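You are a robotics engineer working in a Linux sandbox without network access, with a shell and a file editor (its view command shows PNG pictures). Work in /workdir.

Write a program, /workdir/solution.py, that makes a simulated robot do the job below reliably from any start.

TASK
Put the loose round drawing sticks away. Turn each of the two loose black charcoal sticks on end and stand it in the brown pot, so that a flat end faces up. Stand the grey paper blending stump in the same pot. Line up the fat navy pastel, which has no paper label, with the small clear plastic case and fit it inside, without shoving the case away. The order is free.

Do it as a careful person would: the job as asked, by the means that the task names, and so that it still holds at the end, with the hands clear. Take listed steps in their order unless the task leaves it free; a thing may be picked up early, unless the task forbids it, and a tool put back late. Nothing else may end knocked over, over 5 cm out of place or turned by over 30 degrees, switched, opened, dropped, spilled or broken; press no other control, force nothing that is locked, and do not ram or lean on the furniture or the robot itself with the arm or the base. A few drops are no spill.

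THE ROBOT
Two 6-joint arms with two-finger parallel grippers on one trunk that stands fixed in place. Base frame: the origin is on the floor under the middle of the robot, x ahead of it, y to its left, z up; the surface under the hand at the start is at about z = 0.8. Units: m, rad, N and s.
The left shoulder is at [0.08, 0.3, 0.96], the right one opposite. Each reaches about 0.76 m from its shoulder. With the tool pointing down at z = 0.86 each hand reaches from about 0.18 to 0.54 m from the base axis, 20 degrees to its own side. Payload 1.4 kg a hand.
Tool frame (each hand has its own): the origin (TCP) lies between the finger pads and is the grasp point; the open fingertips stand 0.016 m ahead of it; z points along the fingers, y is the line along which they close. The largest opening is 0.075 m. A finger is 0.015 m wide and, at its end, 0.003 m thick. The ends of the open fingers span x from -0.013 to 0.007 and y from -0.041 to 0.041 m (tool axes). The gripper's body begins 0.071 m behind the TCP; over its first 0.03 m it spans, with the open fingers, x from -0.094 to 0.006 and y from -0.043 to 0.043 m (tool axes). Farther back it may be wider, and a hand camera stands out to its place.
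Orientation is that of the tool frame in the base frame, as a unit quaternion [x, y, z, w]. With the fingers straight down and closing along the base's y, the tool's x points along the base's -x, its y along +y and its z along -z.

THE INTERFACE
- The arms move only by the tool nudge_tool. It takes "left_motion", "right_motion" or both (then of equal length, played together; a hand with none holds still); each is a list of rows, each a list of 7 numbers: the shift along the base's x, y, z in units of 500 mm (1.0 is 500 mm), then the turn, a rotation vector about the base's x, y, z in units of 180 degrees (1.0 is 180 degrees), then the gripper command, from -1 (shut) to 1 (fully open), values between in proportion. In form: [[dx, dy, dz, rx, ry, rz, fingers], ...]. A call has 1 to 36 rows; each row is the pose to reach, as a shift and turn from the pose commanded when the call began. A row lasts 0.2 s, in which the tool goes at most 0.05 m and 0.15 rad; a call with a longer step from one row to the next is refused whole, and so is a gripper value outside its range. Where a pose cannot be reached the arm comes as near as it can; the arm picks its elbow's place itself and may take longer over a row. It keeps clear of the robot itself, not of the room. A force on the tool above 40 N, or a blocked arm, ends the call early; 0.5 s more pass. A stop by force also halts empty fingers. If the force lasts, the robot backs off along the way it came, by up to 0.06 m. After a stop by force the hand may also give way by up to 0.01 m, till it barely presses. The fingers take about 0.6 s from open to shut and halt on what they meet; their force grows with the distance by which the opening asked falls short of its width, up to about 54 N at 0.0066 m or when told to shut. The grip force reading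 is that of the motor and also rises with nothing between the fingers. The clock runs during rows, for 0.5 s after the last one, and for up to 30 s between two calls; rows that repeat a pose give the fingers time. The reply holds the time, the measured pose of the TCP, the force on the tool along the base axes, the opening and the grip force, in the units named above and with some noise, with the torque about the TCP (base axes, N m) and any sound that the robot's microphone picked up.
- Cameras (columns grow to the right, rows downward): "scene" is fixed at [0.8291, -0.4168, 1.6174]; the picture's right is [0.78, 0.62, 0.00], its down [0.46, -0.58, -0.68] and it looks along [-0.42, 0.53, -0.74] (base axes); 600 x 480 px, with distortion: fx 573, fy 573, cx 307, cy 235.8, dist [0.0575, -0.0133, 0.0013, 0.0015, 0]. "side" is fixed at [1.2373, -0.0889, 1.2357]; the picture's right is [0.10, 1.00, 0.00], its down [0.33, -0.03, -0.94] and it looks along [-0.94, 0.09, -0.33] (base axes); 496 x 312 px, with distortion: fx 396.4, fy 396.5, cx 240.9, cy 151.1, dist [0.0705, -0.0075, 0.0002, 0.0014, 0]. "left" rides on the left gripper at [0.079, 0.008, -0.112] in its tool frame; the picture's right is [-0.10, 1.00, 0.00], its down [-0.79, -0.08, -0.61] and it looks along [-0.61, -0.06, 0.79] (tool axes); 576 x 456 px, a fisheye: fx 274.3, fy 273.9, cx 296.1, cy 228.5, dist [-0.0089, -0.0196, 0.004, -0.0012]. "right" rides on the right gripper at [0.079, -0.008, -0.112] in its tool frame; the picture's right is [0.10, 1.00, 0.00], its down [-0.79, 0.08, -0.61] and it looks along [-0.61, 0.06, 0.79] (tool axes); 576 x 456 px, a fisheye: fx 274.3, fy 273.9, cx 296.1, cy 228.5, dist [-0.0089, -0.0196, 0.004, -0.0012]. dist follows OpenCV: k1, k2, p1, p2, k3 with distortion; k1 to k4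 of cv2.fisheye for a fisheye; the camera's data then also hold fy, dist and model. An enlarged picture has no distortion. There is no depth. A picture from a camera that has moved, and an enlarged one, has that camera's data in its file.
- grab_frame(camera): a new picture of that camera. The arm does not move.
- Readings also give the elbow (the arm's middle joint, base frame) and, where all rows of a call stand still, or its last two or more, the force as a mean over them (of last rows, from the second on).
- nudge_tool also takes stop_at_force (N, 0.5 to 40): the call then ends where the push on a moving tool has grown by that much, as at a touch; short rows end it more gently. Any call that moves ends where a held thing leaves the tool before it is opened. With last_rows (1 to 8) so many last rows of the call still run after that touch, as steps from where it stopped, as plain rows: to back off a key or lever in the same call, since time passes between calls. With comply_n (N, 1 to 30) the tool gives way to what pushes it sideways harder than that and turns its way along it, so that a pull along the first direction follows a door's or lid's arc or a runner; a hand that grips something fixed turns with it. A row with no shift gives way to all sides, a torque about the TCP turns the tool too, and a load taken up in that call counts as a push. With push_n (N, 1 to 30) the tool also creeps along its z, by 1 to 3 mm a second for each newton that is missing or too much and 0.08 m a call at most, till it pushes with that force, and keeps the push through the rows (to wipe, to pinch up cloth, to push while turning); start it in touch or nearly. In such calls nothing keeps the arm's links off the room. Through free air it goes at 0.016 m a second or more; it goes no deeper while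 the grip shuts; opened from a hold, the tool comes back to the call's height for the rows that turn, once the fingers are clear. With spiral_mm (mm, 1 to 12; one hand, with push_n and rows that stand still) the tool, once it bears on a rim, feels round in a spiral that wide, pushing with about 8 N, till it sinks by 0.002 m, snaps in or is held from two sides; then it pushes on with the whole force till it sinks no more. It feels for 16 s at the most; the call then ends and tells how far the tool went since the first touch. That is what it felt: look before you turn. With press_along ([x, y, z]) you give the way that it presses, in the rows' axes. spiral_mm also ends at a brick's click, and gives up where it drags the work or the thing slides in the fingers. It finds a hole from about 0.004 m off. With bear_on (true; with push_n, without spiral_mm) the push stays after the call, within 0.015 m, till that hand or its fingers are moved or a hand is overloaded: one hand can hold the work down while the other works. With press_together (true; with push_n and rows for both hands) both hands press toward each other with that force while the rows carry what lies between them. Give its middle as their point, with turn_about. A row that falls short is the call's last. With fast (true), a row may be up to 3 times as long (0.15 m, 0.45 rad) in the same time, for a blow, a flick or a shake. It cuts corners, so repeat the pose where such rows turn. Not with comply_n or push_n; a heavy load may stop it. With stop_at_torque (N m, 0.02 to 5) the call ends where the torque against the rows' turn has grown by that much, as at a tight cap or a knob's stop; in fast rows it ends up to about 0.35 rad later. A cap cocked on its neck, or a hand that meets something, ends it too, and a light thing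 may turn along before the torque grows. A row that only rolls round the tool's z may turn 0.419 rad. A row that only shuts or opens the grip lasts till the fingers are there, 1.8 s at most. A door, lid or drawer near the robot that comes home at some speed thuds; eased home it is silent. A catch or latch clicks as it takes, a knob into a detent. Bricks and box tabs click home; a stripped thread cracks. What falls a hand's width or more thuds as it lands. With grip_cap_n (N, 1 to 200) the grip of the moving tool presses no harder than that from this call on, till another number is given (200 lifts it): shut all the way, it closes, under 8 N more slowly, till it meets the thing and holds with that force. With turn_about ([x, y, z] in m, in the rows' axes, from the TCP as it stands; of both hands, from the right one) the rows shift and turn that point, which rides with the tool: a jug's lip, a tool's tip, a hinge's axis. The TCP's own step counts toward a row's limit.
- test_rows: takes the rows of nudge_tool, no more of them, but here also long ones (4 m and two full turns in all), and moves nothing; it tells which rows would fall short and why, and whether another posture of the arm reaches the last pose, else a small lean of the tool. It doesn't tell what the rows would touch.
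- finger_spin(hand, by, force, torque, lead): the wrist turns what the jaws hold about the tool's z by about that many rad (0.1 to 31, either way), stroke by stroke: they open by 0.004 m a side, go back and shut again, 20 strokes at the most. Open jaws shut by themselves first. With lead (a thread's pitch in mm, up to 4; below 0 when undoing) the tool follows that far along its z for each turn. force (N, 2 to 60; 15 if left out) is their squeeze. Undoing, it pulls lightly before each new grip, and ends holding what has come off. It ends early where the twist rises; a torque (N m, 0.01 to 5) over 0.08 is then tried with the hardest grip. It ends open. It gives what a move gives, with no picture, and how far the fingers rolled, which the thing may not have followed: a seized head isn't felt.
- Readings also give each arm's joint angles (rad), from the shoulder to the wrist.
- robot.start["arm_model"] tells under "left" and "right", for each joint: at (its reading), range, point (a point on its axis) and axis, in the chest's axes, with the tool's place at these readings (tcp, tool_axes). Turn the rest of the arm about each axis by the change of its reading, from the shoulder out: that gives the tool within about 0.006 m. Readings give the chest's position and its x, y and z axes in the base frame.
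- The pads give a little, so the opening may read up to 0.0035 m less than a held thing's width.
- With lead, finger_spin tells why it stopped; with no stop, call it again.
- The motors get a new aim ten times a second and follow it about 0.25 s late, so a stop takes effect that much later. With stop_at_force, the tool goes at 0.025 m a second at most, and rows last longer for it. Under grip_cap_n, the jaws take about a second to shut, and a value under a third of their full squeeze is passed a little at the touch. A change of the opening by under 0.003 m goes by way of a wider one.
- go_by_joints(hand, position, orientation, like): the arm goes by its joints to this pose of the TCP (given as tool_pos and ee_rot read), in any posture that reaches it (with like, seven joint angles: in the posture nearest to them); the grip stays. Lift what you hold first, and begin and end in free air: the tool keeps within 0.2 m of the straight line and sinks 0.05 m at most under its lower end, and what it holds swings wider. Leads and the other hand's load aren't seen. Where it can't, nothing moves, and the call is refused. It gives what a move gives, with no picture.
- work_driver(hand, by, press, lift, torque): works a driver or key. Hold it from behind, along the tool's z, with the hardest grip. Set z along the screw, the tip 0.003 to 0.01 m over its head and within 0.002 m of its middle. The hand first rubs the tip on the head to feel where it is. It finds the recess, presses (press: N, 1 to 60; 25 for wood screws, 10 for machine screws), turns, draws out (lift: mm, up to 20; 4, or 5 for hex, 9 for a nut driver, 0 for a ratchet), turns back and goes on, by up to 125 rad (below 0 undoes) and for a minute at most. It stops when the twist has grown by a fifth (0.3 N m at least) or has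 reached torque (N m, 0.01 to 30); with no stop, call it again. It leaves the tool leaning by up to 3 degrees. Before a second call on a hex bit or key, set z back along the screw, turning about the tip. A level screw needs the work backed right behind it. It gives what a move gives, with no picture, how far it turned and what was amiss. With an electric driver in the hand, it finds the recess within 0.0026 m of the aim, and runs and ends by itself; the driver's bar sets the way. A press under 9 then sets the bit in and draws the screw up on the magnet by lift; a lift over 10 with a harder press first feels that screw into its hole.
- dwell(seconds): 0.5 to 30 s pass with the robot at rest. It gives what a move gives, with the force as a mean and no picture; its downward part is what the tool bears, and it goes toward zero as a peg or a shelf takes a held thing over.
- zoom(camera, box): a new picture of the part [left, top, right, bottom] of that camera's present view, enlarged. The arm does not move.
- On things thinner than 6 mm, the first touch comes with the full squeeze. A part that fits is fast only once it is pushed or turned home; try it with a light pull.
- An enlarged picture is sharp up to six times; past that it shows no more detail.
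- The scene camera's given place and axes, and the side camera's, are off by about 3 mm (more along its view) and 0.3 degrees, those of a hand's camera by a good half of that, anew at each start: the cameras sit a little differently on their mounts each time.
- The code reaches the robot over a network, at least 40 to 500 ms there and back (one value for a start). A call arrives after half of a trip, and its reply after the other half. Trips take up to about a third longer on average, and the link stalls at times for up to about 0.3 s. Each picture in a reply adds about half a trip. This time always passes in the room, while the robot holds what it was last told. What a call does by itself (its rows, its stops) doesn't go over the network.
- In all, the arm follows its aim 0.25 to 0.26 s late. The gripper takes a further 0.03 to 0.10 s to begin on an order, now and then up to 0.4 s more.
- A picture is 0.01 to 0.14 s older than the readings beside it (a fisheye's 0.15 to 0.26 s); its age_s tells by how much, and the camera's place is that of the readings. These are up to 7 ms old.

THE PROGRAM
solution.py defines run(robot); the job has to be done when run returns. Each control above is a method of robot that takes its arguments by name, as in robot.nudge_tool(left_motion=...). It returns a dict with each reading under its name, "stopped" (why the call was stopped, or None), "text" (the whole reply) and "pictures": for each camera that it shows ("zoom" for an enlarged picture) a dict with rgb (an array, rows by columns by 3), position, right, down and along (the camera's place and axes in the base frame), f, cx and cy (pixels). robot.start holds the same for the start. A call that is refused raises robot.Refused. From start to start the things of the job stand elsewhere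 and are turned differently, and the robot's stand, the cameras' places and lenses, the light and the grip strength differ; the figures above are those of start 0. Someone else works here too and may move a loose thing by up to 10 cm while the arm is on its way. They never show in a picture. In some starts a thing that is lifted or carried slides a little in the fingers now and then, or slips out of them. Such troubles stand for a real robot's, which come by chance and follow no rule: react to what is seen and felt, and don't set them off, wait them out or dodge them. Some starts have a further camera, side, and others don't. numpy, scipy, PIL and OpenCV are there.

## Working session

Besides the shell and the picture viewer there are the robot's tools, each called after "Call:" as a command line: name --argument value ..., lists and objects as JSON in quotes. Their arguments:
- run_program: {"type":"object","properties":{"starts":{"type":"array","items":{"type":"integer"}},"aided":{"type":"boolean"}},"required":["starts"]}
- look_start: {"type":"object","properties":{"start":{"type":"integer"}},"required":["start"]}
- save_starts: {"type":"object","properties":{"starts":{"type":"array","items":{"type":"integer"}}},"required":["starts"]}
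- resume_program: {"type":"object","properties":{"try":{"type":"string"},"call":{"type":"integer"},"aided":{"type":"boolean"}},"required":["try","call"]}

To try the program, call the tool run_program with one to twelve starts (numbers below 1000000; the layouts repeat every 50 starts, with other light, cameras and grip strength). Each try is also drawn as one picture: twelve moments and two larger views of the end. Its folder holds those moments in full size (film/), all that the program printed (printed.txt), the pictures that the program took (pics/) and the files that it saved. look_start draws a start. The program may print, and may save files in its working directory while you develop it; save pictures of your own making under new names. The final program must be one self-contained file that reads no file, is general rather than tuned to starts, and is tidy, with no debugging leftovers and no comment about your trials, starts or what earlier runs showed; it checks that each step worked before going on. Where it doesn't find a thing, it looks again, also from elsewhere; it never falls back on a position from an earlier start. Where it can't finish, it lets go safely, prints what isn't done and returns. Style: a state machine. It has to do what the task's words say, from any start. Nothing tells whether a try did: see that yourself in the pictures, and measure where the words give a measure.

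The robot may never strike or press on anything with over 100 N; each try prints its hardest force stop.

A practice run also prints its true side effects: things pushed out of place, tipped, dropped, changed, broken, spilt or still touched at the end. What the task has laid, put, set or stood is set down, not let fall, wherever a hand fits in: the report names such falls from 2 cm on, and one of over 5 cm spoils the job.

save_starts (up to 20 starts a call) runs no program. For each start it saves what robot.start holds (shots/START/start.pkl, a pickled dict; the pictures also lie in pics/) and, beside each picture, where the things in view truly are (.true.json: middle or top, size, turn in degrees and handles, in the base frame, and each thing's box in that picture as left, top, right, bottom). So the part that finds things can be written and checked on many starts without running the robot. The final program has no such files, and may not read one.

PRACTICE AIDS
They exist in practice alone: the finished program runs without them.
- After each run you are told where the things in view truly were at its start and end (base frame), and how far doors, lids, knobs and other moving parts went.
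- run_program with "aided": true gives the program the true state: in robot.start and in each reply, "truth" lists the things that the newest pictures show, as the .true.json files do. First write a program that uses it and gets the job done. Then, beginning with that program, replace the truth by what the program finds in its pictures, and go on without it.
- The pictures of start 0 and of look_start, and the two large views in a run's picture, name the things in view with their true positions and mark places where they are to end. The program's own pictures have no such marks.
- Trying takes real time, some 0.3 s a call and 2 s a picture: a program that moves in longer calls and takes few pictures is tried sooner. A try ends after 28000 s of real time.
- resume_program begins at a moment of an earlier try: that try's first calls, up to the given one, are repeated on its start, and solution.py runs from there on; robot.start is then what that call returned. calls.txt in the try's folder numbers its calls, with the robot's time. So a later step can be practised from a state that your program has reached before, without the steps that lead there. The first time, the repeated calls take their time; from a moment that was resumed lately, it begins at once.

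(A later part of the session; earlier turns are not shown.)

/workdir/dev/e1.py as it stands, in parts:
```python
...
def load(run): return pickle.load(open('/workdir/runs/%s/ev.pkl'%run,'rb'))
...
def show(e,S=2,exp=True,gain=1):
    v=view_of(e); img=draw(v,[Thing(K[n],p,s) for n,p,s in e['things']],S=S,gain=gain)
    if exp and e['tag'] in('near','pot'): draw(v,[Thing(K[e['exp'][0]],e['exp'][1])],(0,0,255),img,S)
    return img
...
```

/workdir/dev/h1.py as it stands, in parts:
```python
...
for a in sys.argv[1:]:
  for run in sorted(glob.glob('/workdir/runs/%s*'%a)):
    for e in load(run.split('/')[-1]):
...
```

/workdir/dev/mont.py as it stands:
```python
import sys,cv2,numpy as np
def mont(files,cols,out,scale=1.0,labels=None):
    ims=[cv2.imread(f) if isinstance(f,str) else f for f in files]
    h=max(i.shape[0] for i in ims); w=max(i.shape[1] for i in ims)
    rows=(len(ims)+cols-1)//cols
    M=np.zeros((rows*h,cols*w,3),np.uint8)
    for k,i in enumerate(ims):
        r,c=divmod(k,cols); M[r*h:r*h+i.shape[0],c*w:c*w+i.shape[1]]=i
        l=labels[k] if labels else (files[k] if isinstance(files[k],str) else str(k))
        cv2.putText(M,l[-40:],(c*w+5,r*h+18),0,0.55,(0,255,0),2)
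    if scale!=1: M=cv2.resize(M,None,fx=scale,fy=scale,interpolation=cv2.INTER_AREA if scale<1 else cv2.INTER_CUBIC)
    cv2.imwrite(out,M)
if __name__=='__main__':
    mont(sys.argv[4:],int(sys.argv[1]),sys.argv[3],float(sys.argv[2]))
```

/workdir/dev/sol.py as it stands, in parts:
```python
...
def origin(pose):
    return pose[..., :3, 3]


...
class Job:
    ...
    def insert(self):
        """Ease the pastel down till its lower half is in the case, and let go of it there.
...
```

```bash
cd /workdir; for r in 014_start25 014_start9; do echo == $r; grep -E '<(stand|lower) ' runs/$r/moves.txt | sed -E 's/\|.*//; s/T\[po[^]]*\]//; s/go<_g<//; s/rows/r/' | cut -c1-130 | head -48; done; grep -A12 -E '^STAND' runs/014_start39/log.txt | grep -E 'STAND|pot #|lower|go #|LAY|RELOC|held' | cut -c1-170
```

```text
== 014_start25
#16 t42.0 swing<g<stand l r22 cmd 201,35,161 got 202,32,180 at 660,59,1037 F [-15   5  -6]  T[ch 460,134,805 y-61 t0 f800]  
#18 t45.5 stand l r12 cmd 104,34,3 got 97,35,39 at 757,93,1076 F [-2  1  2]  T[ch 771,77,1057 y-49 t73 f996]  
#19 t47.2 lower l r5 cmd 4,-2,-25 got 4,-2,-67 at 761,91,1008 F [13 -4  1]  T[ch 766,79,1001 y-58 t77 f939]  
#20 t49.0 lower l r5 cmd 6,-3,-25 got 3,-2,4 at 764,90,1012 F [-14   4  -3]  T[ch 765,78,980 y-56 t76 f918]  
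#21 t50.3 lower l r3 cmd 1,-1,-8 got 3,-1,-12 at 767,88,999 F [-9  3 -2]  T[ch 770,77,977 y-56 t76 f915]  
#22 t52.1 lower l r5 cmd 4,-2,-25 got 5,-2,-11 at 772,86,988 F [ 5 -2  2]  T[ch 774,75,957 y-56 t76 f896]  
#23 t53.2 lower l r2 cmd 1,-0,-8 got -2,1,-17 at 771,87,972 F [-5  1  0]  T[ch 771,76,940 y-60 t77 f878]  
#24 t54.6 lower l r3 cmd 3,-1,-14 got 3,-2,-8 at 774,85,964 F [-2  0  0]  T[ch 774,75,933 y-60 t77 f871]  
#25 t55.9 lower l r3 cmd 1,-0,-10 got 3,-1,-9 at 776,85,955 F [-8  3  0]  T[ch 776,75,924 y-60 t77 f862]  
#26 t57.1 lower l r2 cmd -0,-0,-6 got -0,0,-0 at 776,85,955 F [-4  2  2]  T[ch 776,74,924 y-59 t77 f862]  
#27 t58.2 lower l r2 cmd 0,-0,-6 got 1,-1,-11 at 777,84,944 F [-1  0  1]  T[ch 775,74,912 y-63 t78 f850]  
#29 t60.5 set_fingers<_set<stand l r1 cmd 0,0,0 got -0,0,-2 at 776,84,942 F [3 0 0]  T[ch 759,87,860 y-49 t60 f804]  
#30 t64.6 stand l r16 cmd -98,-16,138 got -96,-14,123 at 681,70,1065 F [11 -4  2]  T[ch 759,87,860 y-49 t60 f804]  
#68 t155.9 swing<g<stand l r23 cmd 250,61,159 got 250,59,156 at 686,140,1019 F [ 3 -1  0]  T[ch 675,144,976 y-37 t103 f915]  
#70 t159.9 stand l r11 cmd 63,-61,-16 got 59,-58,-4 at 746,82,1015 F [-17   6  -1]  T[ch 752,83,981 y-163 t90 f919]  
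#71 t161.7 lower l r5 cmd 4,-1,-24 got 9,-4,-19 at 755,78,996 F [-7  2  1]  T[ch 760,79,962 y-160 t91 f900]  
#72 t163.4 lower l r5 cmd 3,0,-24 got 3,1,-27 at 757,79,969 F [2 0 1]  T[ch 762,80,933 y-151 t92 f871]  
#73 t165.2 lower l r5 cmd 3,0,-24 got 2,-0,-21 at 760,78,948 F [-6  3  1]  T[ch 763,79,912 y-143 t93 f849]  
#74 t166.7 lower l r4 cmd 3,0,-20 got 4,0,-18 at 764,78,929 F [-11   3   1]  T[ch 765,79,893 y-134 t93 f831]  
#75 t168.1 lower l r3 cmd 0,0,-11 got 0,-1,-10 at 764,78,920 F [-4  1  1]  T[ch 765,79,883 y-129 t93 f821]  
#76 t169.3 lower l r2 cmd 0,1,-6 got 0,1,-7 at 764,78,912 F [ 7 -2  0]  T[ch 765,80,875 y-122 t94 f813]  
#77 t170.5 lower l r2 cmd 0,0,-6 got 0,0,-5 at 765,79,907 F [2 0 1]  T[ch 764,80,871 y-115 t94 f808]  
#79 t172.8 set_fingers<_set<stand l r1 cmd 0,0,0 got -1,1,-3 at 764,80,904 F [-1  0  0]  T[ch 777,61,862 y-69 t114 f804]  
#80 t176.7 stand l r16 cmd -68,68,137 got -71,67,119 at 693,146,1023 F [ 9 -2  2]  T[ch 781,69,861 y-66 t89 f804]  
#145 t313.7 swing<g<stand l r30 cmd 312,165,161 got 312,162,157 at 689,152,1016 F [-6  1 -3]  T[bl 682,148,984 y-7 t84 f911]  
#147 t316.7 stand l r10 cmd 58,-51,-6 got 43,-34,15 at 732,118,1031 F [0 0 1]  T[bl 739,114,1050 y153 t95 f977]  
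#148 t318.4 lower l r5 cmd 3,-4,-25 got 4,-3,5 at 736,115,1035 F [-16   5  -3]  T[bl 728,115,983 y137 t93 f910]  
#149 t319.8 lower l r3 cmd 1,-1,-8 got -2,-1,-17 at 734,114,1019 F [-11   4  -2]  T[bl 735,112,990 y143 t94 f918]  
#150 t321.5 lower l r5 cmd 3,-3,-25 got 5,-4,-20 at 740,110,999 F [0 2 1]  T[bl 742,107,971 y146 t94 f898]  
#151 t323.4 lower l r5 cmd 2,-3,-25 got 3,-3,-22 at 742,106,976 F [-12   3   0]  T[bl 745,104,950 y146 t95 f877]  
#152 t325.1 lower l r5 cmd 2,-2,-25 got 4,-3,-22 at 746,104,954 F [1 0 1]  T[bl 749,101,928 y145 t95 f855]  
#153 t326.6 lower l r4 cmd 1,-2,-22 got 1,-3,-23 at 747,101,932 F [-1  0  1]  T[bl 749,98,905 y143 t95 f832]  
#154 t328.0 lower l r3 cmd 0,-0,-10 got 0,-0,-10 at 747,101,922 F [0 0 2]  T[bl 750,98,895 y143 t95 f822]  
#155 t329.1 lower l r2 cmd 0,-0,-6 got 1,-0,-7 at 748,100,915 F [-1  1  2]  T[bl 750,98,888 y142 t95 f815]  
#156 t330.3 lower l r2 cmd -0,0,-6 got 0,-1,-5 at 748,100,910 F [-9  2  1]  T[bl 750,97,883 y142 t95 f810]  
#158 t332.6 set_fingers<_set<stand l r1 cmd 0,0,0 got -0,0,-0 at 748,100,910 F [0 0 1]  T[bl 751,97,876 y139 t95 f803]  
#159 t336.5 stand l r16 cmd -67,77,130 got -67,76,115 at 681,176,1025 F [ 6 -2  2]  T[bl 751,97,876 y139 t95 f803]  
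== 014_start9
#16 t41.5 swing<g<stand l r31 cmd 73,-225,162 got 75,-223,167 at 485,40,1026 F [ 2 -1  2]  T[ch 493,51,805 y-59 t0 f800]  
#18 t45.6 stand l r12 cmd 115,1,-29 got 114,-0,-23 at 600,40,1003 F [0 0 2]  T[ch 596,24,968 y48 t92 f905]  
#19 t47.2 lower l r5 cmd -0,-1,-25 got -1,0,-24 at 599,40,978 F [0 0 3]  T[ch 596,25,943 y48 t92 f881]  
#20 t48.9 lower l r5 cmd -0,-1,-25 got 0,-1,-25 at 600,39,953 F [-1  0  2]  T[ch 596,24,918 y48 t92 f856]  
#21 t50.5 lower l r5 cmd -1,-1,-25 got 0,-1,-25 at 600,38,928 F [0 0 2]  T[ch 596,25,893 y44 t91 f831]  
#22 t51.7 lower l r3 cmd -1,-1,-15 got -1,-0,-16 at 599,38,913 F [-1  0  2]  T[ch 596,25,878 y43 t91 f815]  
#23 t52.8 lower l r2 cmd -1,-1,-8 got 0,-1,-8 at 599,37,905 F [0 0 2]  T[ch 596,24,870 y43 t91 f807]  
#24 t53.9 lower l r2 cmd -1,-0,-6 got -0,-0,-4 at 599,37,901 F [ 2 -1  2]  T[ch 596,24,866 y45 t91 f804]  
#25 t54.9 lower l r2 cmd -1,0,-6 got 1,-0,-0 at 600,36,901 F [-1  1  2]  T[ch 597,24,866 y47 t92 f804]  
#27 t57.0 set_fingers<_set<stand l r1 cmd 0,0,0 got -3,1,-4 at 597,37,897 F [-3  2  0]  T[ch 607,38,863 y53 t97 f803]  
#28 t61.2 stand l r18 cmd -117,8,133 got -114,5,130 at 483,42,1027 F [ 4 -1  1]  T[ch 607,38,863 y53 t97 f803]  
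#43 t95.9 swing<g<stand l r27 cmd 198,-131,154 got 197,-132,164 at 525,111,1035 F [1 0 2]  T[bl 519,110,1013 y-53 t81 f941]  
#45 t100.7 stand l r14 cmd 80,-100,21 got 82,-100,8 at 607,11,1043 F [ 4 -2  2]  T[bl 602,8,1021 y-66 t85 f948]  
#46 t102.3 lower l r5 cmd 0,1,-25 got 0,0,-23 at 607,11,1021 F [ 6 -2  2]  T[bl 602,8,999 y-67 t86 f926]  
#47 t103.9 lower l r5 cmd 0,2,-25 got 1,1,-22 at 607,12,998 F [ 4 -2  1]  T[bl 602,8,977 y-70 t86 f904]  
#48 t105.4 lower l r4 cmd -0,1,-20 got -2,1,-18 at 605,13,980 F [ 4 -2  1]  T[bl 600,9,959 y-72 t87 f886]  
#49 t106.6 lower l r3 cmd 1,1,-11 got 1,-0,-3 at 607,13,976 F [ 0 -2  2]  T[bl 602,8,956 y-75 t87 f883]  
#50 t107.9 lower l r3 cmd 0,1,-8 got -1,2,-6 at 606,15,970 F [-1  0  2]  T[bl 601,11,949 y-74 t87 f876]  
#51 t108.9 lower l r2 cmd 1,-0,-6 got 0,0,-9 at 606,15,961 F [-3  1  1]  T[bl 601,11,940 y-70 t86 f867]  
#52 t109.9 lower l r2 cmd 1,-1,-6 got 2,-1,-3 at 608,15,958 F [ 2 -1  2]  T[bl 603,11,936 y-71 t87 f863]  
#54 t112.0 set_fingers<_set<stand l r1 cmd 0,0,0 got 0,-0,0 at 609,14,958 F [ 1 -1  2]  T[bl 607,6,875 y-42 t81 f802]  
#55 t116.1 stand l r17 cmd -74,87,132 got -70,85,126 at 538,100,1084 F [ 4 -2  1]  T[bl 607,6,875 y-42 t81 f802]  
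#114 t244.6 swing<g<stand r r30 cmd -4,131,161 got 0,132,166 at 482,24,1028 F [4 2 2]  T[ch 606,40,863 y54 t98 f803]  
#116 t248.7 stand r r12 cmd 113,-4,-13 got 110,-4,-4 at 592,20,1024 F [1 2 2]  T[ch 589,33,982 y4 t95 f919]  
#117 t250.5 lower r r5 cmd 1,-0,-25 got 1,0,-20 at 593,20,1004 F [0 1 1]  T[ch 590,33,961 y2 t95 f899]  
#118 t252.1 lower r r5 cmd 1,-0,-25 got 1,0,-28 at 594,21,976 F [1 1 2]  T[ch 591,33,934 y5 t96 f871]  
#119 t253.7 lower r r5 cmd 0,-0,-25 got 1,-0,-24 at 595,21,952 F [0 0 2]  T[ch 592,33,909 y5 t96 f847]  
#120 t255.2 lower r r4 cmd 0,-0,-18 got 0,-1,-18 at 595,20,933 F [-2  0  1]  T[ch 592,32,891 y7 t96 f829]  
#121 t256.4 lower r r3 cmd -0,-0,-9 got 0,0,-7 at 596,20,926 F [-1  1  2]  T[ch 593,32,883 y7 t96 f821]  
#122 t257.5 lower r r2 cmd -0,-0,-6 got -0,-0,-7 at 595,20,920 F [-1  0  2]  T[ch 592,32,877 y7 t96 f814]  
#123 t258.5 lower r r2 cmd -0,-0,-6 got -1,-0,-6 at 594,20,914 F [0 1 2]  T[ch 592,32,871 y3 t96 f809]  
#125 t260.6 set_fingers<_set<stand r r1 cmd 0,0,0 got 0,0,0 at 595,20,914 F [-1  1  3]  T[ch 595,34,866 y10 t100 f804]  
#126 t264.8 stand r r18 cmd -117,-7,135 got -115,-7,123 at 480,13,1037 F [ 2 -1 -2]  T[ch 607,39,863 y53 t98 f803]  
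STAND #14 t=38
  held #15 40.2,0.0,23.0 -> 42.2,-1.2,25.0 b19->20 s0.66  true-in-tool 41,-2,25 wt1  T[bl 294,177,852 y100 t60 f842]
  held #17 42.2,-1.2,25.0 -> 40.0,-3.0,26.7 b20->23 s0.67  true-in-tool 43,-5,29 wt81  T[bl 665,23,965 y-151 t93 f893]
  pot #17 po 786,38,840 y0 s0.60 d 9,2,-2 tilt [ 0.8 -1.1]  T[po 780,37,842 y157 t0]
  go #18 miss 23.5,4.1,-45.8  T[bl 746,38,1017 y-63 t102 f944] T[po 780,37,842 y157 t0]
  lower #29 left 4.1  T[bl 772,37,875 y-70 t101 f803] T[po 780,37,842 y157 t0]
  go #31 miss -0.7,-3.0,11.2  T[bl 762,47,871 y-59 t94 f801] T[po 780,37,842 y157 t0]
STAND #83 t=190
  held #84 44.4,0.0,32.3 -> 44.4,-0.2,34.7 b24->26 s0.79  true-in-tool 42,-3,32 wt4  T[ch 466,-53,842 y10 t16 f834]
  held #86 44.4,-0.2,34.7 -> 42.9,-2.8,33.9 b26->26 s0.78  true-in-tool 40,-5,32 wt79  T[ch 690,106,1000 y107 t87 f938]
  pot #86 po 787,38,829 y0 s0.48 d 9,2,-14 tilt [ 1.9 -1.9]  T[po 780,37,842 y157 t0]
  go #87 miss 0.5,-2.7,4.2  T[ch 764,44,948 y3 t104 f887] T[po 780,37,842 y157 t0]
  lower #99 left 8.7  T[ch 771,41,866 y25 t97 f804] T[po 780,37,843 y157 t0]
  go #101 miss -8.4,13.2,9.1  T[ch 793,23,863 y120 t78 f803] T[po 780,37,842 y157 t0]
STAND #115 t=262
  held #116 45.1,0.0,29.0 -> 44.4,1.8,30.1 b20->21 s0.79  true-in-tool 42,-15,28 wt3  T[ch 384,11,845 y-5 t156 f838]
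  held #118 44.4,1.8,30.1 -> 45.2,-0.5,30.2 b21->21 s0.80  true-in-tool 41,8,24 wt85  T[ch 648,46,979 y-85 t90 f917]
  pot #118 po 787,35,822 y0 s0.60 d 10,-0,-21 tilt [ 2.4 -0.8]  T[po 780,37,842 y157 t0]
LAY #118 t=270
STAND #156 t=386
  held #157 47.2,0.0,28.6 -> 47.8,-0.5,32.4 b19->23 s0.83  true-in-tool 45,-3,29 wt4  T[ch 381,35,849 y-150 t155 f842]
  held #159 47.8,-0.5,32.4 -> 47.6,-2.8,34.1 b23->24 s0.81  true-in-tool 47,-4,29 wt85  T[ch 691,119,968 y-13 t97 f905]
  pot #159 po 792,31,833 y-0 s0.54 d 14,-4,-9 tilt [-1.6 -0.8]  T[po 780,37,842 y157 t0]
  go #160 miss 12.9,-15.9,-53.5  T[ch 757,53,1006 y147 t82 f944] T[po 780,37,842 y157 t0]
  lower #174 left 7.6  T[ch 771,35,866 y140 t85 f804] T[po 780,37,842 y157 t0]
  go #176 miss 1.8,-0.1,12.1  T[ch 758,33,865 y169 t77 f803] T[po 780,37,842 y157 t0]
```

```bash
cd /workdir; sed -n '/^GRIP #9/,/^SURVEY/p' runs/014_start25/log.txt | head -20 | cut -c1-200; echo; grep -n -B14 -A9 '^STAND #41' runs/014_start9/log.txt | cut -c1-200; python3 dev/e1.py 014_start9 38 42 44
```

```text
GRIP #9 t=26
  touch #11 True misread -0.2 miss 0.1,2.2,-0.6
  near #12 ch 429,-12,805 y46 s0.88 d 0.8,-2.8,0.5  T[ch 433,-12,805 y-132 t0 f800]
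  fingers #13 0 gap 8.8 at 460,27,817  => 
STAND #14 t=36
  held #15 43.0,0.0,28.2 -> 43.3,1.5,27.6 b20->19 s0.79  true-in-tool 42,-0,29 wt1  T[ch 425,-9,843 y-131 t144 f835]
  swing #16 l True to 659,62,1017 miss -0.7,3.7,-19.3 gap8.8
  held #17 43.3,1.5,27.6 -> 43.9,-0.3,28.5 b19->20 s0.78  true-in-tool 84,-2,24 wt75  T[ch 633,54,954 y-168 t98 f892]
  pot #17 po 801,75,875 y-0 s0.69 d 37,1,32 tilt [-0.5 -2.1]  T[po 766,75,842 y-133 t0]
  go #18 miss 7.4,-0.5,-35.6  T[ch 771,77,1057 y-49 t73 f996] T[po 766,75,842 y-133 t0]
  lower #28 left -0.1  T[ch 775,74,912 y-63 t78 f850] T[po 766,75,842 y-133 t0]
  fingers #29 34 gap 33.8 at 776,84,942  T[ch 775,74,912 y-63 t78 f850] T[po 766,75,842 y-133 t0] =>  T[ch 759,87,860 y-49 t60 f804] T[po 766,75,842 y-133 t0]
  go #30 miss -2.2,-1.5,14.5  T[ch 759,87,860 y-49 t60 f804] T[po 766,75,842 y-133 t0]
SURVEY #30 t=65

32-  spot ch ch 495,53,805 y121 s0.95
33-  spot bl bl 307,221,807 y40 s0.77
34-  spot na na 361,-158,812 y170 s0.85
35-  spot cl cl 402,8,814 y83 s0.86
36-  edge 0.250 stood 1 boxed False things 5
37-CHOOSE #33 t=67
38-  plan bl 307,221,807 y40 s0.77 left b22 r0 cost 0.0 
39-APPROACH #33 t=67
40-  swing #34 l True to 342,251,862 miss -1.0,-3.2,-3.1 gap38.1
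41-  near #35 bl 296,214,821 y41 s0.91 d -11.1,-7.5,13.7  T[bl 303,220,807 y40 t0 f800]
42-GRIP #35 t=79
43-  touch #38 True misread 7.4 miss -1.7,-0.3,0.0
44-  near #39 bl 301,215,808 y41 s0.86 d 4.8,1.0,1.5  T[bl 303,220,807 y40 t0 f800]
45-  fingers #40 0 gap 13.3 at 328,248,816  =>  T[ch 493,51,805 y-59 t0 f800] T[po 593,26,842 y-4 t0]
46:STAND #41 t=89
47-  held #42 35.8,0.0,24.3 -> 39.6,-1.2,26.5 b22->23 s0.65  true-in-tool 32,1,24 wt0  T[bl 298,219,854 y41 t21 f843]
48-  swing #43 l True to 526,112,1025 miss 0.7,1.1,-9.8 gap12.9
49-  held #44 39.6,-1.2,26.5 -> 40.0,-1.3,27.2 b23->24 s0.63  true-in-tool 20,-6,8 wt78  T[bl 519,110,1013 y-53 t81 f941]
50-  pot #44 po 601,16,875 y-0 s0.46 d 7,-12,33 tilt [3.7 2.4]  T[po 593,26,842 y-4 t0]
51-  go #45 miss -2.0,-0.4,13.1  T[bl 602,8,1021 y-66 t85 f948] T[po 593,26,842 y-4 t0]
52-  lower #53 left 0.2  T[bl 603,11,936 y-71 t87 f863] T[po 593,26,842 y-4 t0]
53-  fingers #54 38 gap 38.1 at 609,14,958  T[bl 603,11,936 y-71 t87 f863] T[po 593,26,842 y-4 t0] =>  T[bl 607,6,875 y-42 t81 f802] T[po 593,26,842 y-4 t0]
54-  go #55 miss -3.6,1.9,5.9  T[bl 607,6,875 y-42 t81 f802] T[po 593,26,842 y-4 t0]
55-SURVEY #55 t=116Traceback (most recent call last):
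  File "/workdir/dev/e1.py", line 23, in <module>
    es=[e for e in ev if e.get('pic',{}).get('n')==n]; img=show(es[0])
                                                                ~~^^^
IndexError: list index out of range
```

```bash
cd /workdir; python3 dev/e1.py 014_start9 42 44; grep -E '^#(4[0-5]) ' runs/014_start9/moves.txt | cut -c1-300; grep -h -E 'pot #' runs/01[234]*/log.txt | sed -E 's/ +/ /g' | awk '{print $4,$6,$8,$10,$11,$12}' | column -c 200 | head -40
```

```text
#40 t87.5 set_fingers<_set<grip l rows1 cmd 0,0,0 got -5,4,-1 at 328,248,824 F [2 3 8]  T[ch 493,51,805 y-59 t0 f800] T[po 593,26,842 y-4 t0] | left joints allow a turn about the tool's z of: [2.793, -1.396]
#41 t89.3 go<_g<rise l rows6 cmd 0,0,65 got 0,-5,47 at 328,243,871 F [ 1  0 -2]  T[bl 298,219,854 y41 t21 f843] T[po 593,26,842 y-4 t0] | left joints allow a turn about the tool's z of: [2.793, -1.396]
#43 t95.9 swing<g<stand l rows27 cmd 198,-131,154 got 197,-132,164 at 525,111,1035 F [1 0 2]  T[bl 519,110,1013 y-53 t81 f941] T[po 593,26,842 y-4 t0] | left joints allow a turn about the tool's z of: [1.92, -2.269]
#45 t100.7 go<_g<stand l rows14 cmd 80,-100,21 got 82,-100,8 at 607,11,1043 F [ 4 -2  2]  T[bl 602,8,1021 y-66 t85 f948] T[po 593,26,842 y-4 t0] | left joints allow a turn about the tool's z of: [1.92, -2.094]bash: column: command not found
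```

View /tmp/e.png

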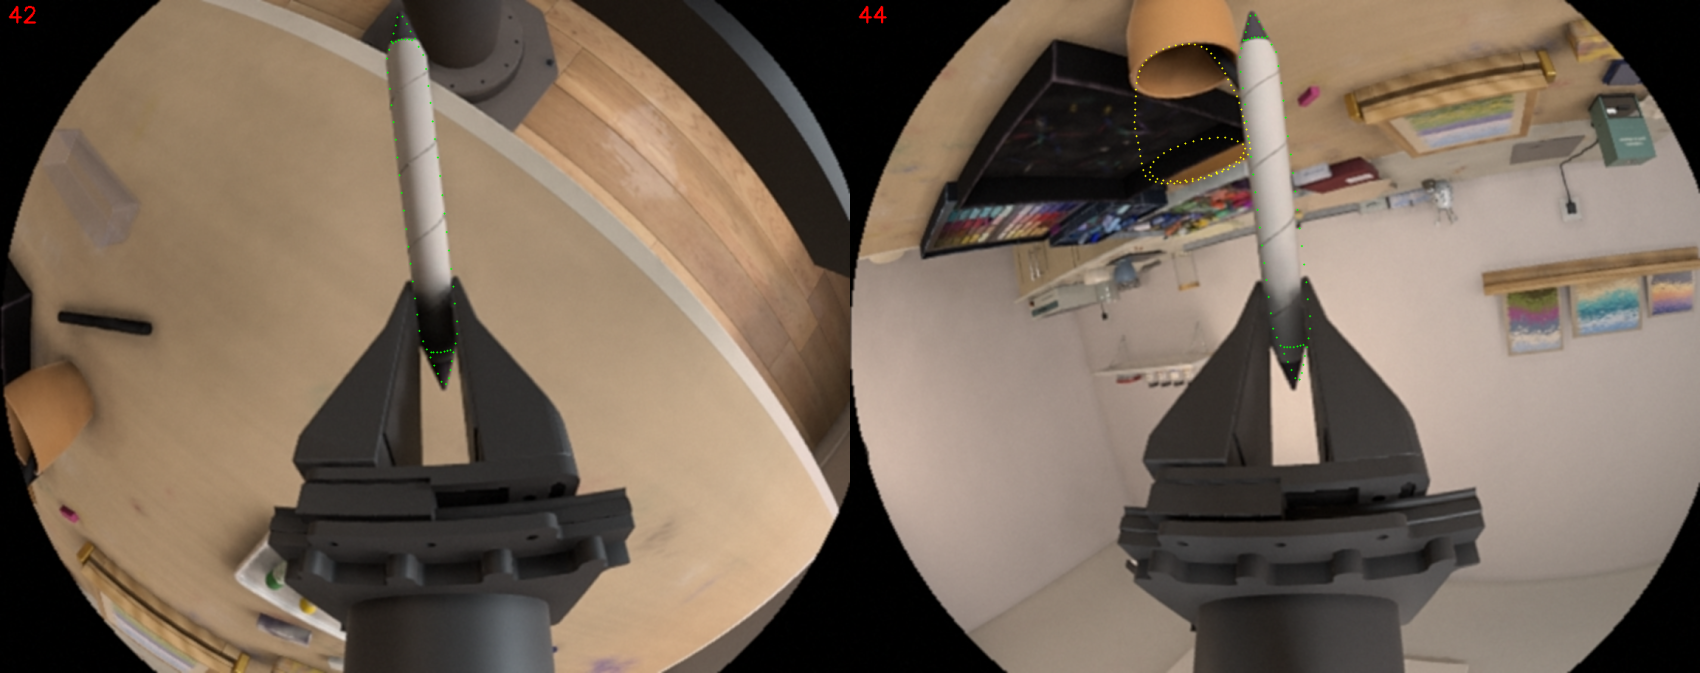

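```bash
cd /workdir; cat > dev/k1.py <<'EOF'
import sys,glob,os
sys.path.insert(0,'/workdir/dev')
from e1 import *
import pickle
out=[]
for run in sorted(sum([glob.glob('/workdir/runs/%s*'%p) for p in sys.argv[1:]],[])):
    if not os.path.exists(run+'/ev.pkl'): continue
    for e in load(os.path.basename(run)):
        if e['tag']=='pot': e['run']=os.path.basename(run); out.append(e)
pickle.dump(out,open('/tmp/pots.pkl','wb'))
print(len(out))
out.sort(key=lambda e:e['things'][0][2] if e['things'] else 0)
ims=[]
for e in out:
    t=e['things']
    print(e['run'][2:],e['pic']['n'],'%.2f'%t[0][2] if t else None, np.round(1000*(origin(t[0][1])-origin(e['exp'][1]))).astype(int) if t else '',end=' | ')
for e in out[:20]:
    img=show(e,S=2)[:420,250:900]; cv2.putText(img,'%s %d %.2f'%(e['run'],e['pic']['n'],e['things'][0][2] if e['things'] else 0),(10,400),0,0.9,(0,0,255),2); ims.append(img)
while len(ims)%4: ims.append(ims[0]*0)
o=np.vstack([np.hstack(ims[i:i+4]) for i in range(0,len(ims),4)]); cv2.imwrite('/tmp/e.png',cv2.resize(o,None,fx=0.7,fy=0.7,interpolation=cv2.INTER_AREA))
EOF
python3 dev/k1.py 012 013 014
```

```text
86
4_start11 184 None  | 4_start9 44 0.46 [  7 -12  33] | 4_start25 146 0.47 [-11  22  -4] | 4_start39 86 0.48 [  9   2 -14] | 3_start39 102 0.50 [ 7  2 -6] | 4_start11 91 0.50 [ 17   5 -25] | 2_start14 83 0.50 [ 25 -22  13] | 4_start8 215 0.51 [ 9 -1 15] | 2_start10 47 0.52 [5 5 3] | 4_start25 69 0.52 [  8   9 -23] | 3_start25 276 0.53 [  3   7 -15] | 3_start39 199 0.53 [ 5  5 -5] | 4_start39 159 0.54 [14 -4 -9] | 3_start13 164 0.55 [-2 -9 -9] | 4_start11 131 0.56 [ -5  16 -11] | 2_start18 111 0.56 [ -1 -10  14] | 3_start25 252 0.57 [  6   7 -16] | 2_start7 180 0.59 [-3 -8 -3] | 3_start39 73 0.59 [13  2 -9] | 2_start4 78 0.60 [ 4  3 18] | 3_start45 17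 0.60 [  7 -17  11] | 2_start21 93 0.60 [ 6 -4 19] | 4_start39 118 0.60 [ 10   0 -21] | 4_start39 17 0.60 [ 9  2 -2] | 4_start9 17 0.62 [-11  10 -29] | 4_start8 47 0.62 [14 -8 15] | 3_start43 140 0.62 [-10   4  -9] | 2_start5 17 0.62 [ -2   5 -12] | 2_start5 45 0.63 [  1   4 -13] | 4_start11 40 0.63 [-4 17 -1] | 3_start13 65 0.64 [-7 -4 -7] | 4_start27 132 0.64 [  8 -11  18] | 3_start30 45 0.64 [ 6  3 15] | 4_start27 49 0.65 [ 10 -15  16] | 3_start13 16 0.65 [-10  -2 -13] | 3_start25 127 0.65 [ -1   5 -13] | 3_start23 148 0.66 [ 5 -8 14] | 2_start18 46 0.66 [-2 -9 17] | 3_start43 17 0.67 [ -1   7 -11] | 3_start23 17 0.67 [ 11 -14  10] | 2_start7 16 0.67 [-4 -9 -3] | 3_start25 207 0.68 [ -7   3 -10] | 3_start30 72 0.68 [ 8  0 13] | 3_start30 85 0.68 [ 8  2 14] | 3_start38 16 0.68 [ -7 -16   0] | 3_start25 45 0.69 [ -5   3 -11] | 4_start15 74 0.69 [ 5 -9  8] | 4_start27 21 0.69 [  5 -14  16] | 4_start23 111 0.69 [ 2 -9  3] | 4_start25 17 0.69 [37  1 32] | 2_start21 149 0.70 [ 8 -6 17] | 3_start45 49 0.70 [ 10 -19  15] | 4_start8 129 0.70 [ 7 17 29] | 2_start1 134 0.70 [ 8 -8 10] | 2_start5 72 0.71 [ 2 14 13] | 3_start25 152 0.71 [ -7   4 -16] | 3_start25 69 0.71 [ -3   5 -11] | 3_start39 22 0.71 [  6   1 -17] | 3_start45 58 0.71 [ 10 -18  15] | 4_start23 17 0.71 [  3 -12   4] | 4_start8 56 0.71 [7 1 3] | 2_start1 18 0.71 [ 6  2 -9] | 3_start39 50 0.71 [  4   0 -16] | 2_start10 17 0.72 [5 1 6] | 4_start23 157 0.72 [  4 -11  12] | 2_start14 159 0.73 [ 1  4 16] | 3_start43 96 0.73 [-4  5 -1] | 4_start9 115 0.74 [  0 -11  -7] | 4_start15 46 0.74 [ 6 -8  7] | 3_start25 17 0.74 [  5  11 -10] | 4_start8 17 0.75 [ 4 -7 15] | 3_start23 98 0.75 [  4 -12  13] | 3_start38 129 0.75 [ -6 -11   6] | 2_start10 138 0.75 [10  3 13] | 3_start30 17 0.75 [ 7 -1 14] | 2_start1 46 0.76 [  1 -10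  12] | 2_start18 17 0.76 [ -3 -10  17] | 4_start15 17 0.76 [  6 -11   5] | 2_start21 19 0.77 [ 4 -9 19] | 3_start45 110 0.77 [  9 -15  16] | 2_start4 18 0.77 [  7 -11  12] | 2_start14 170 0.78 [ 4  5 16] | 2_start4 47 0.78 [ 8 -8 13] | 2_start14 18 0.79 [2 3 9] | 2_start7 71 0.80 [ -5 -10  -2] | 3_start38 80 0.85 [ -4 -12   4] | 
```

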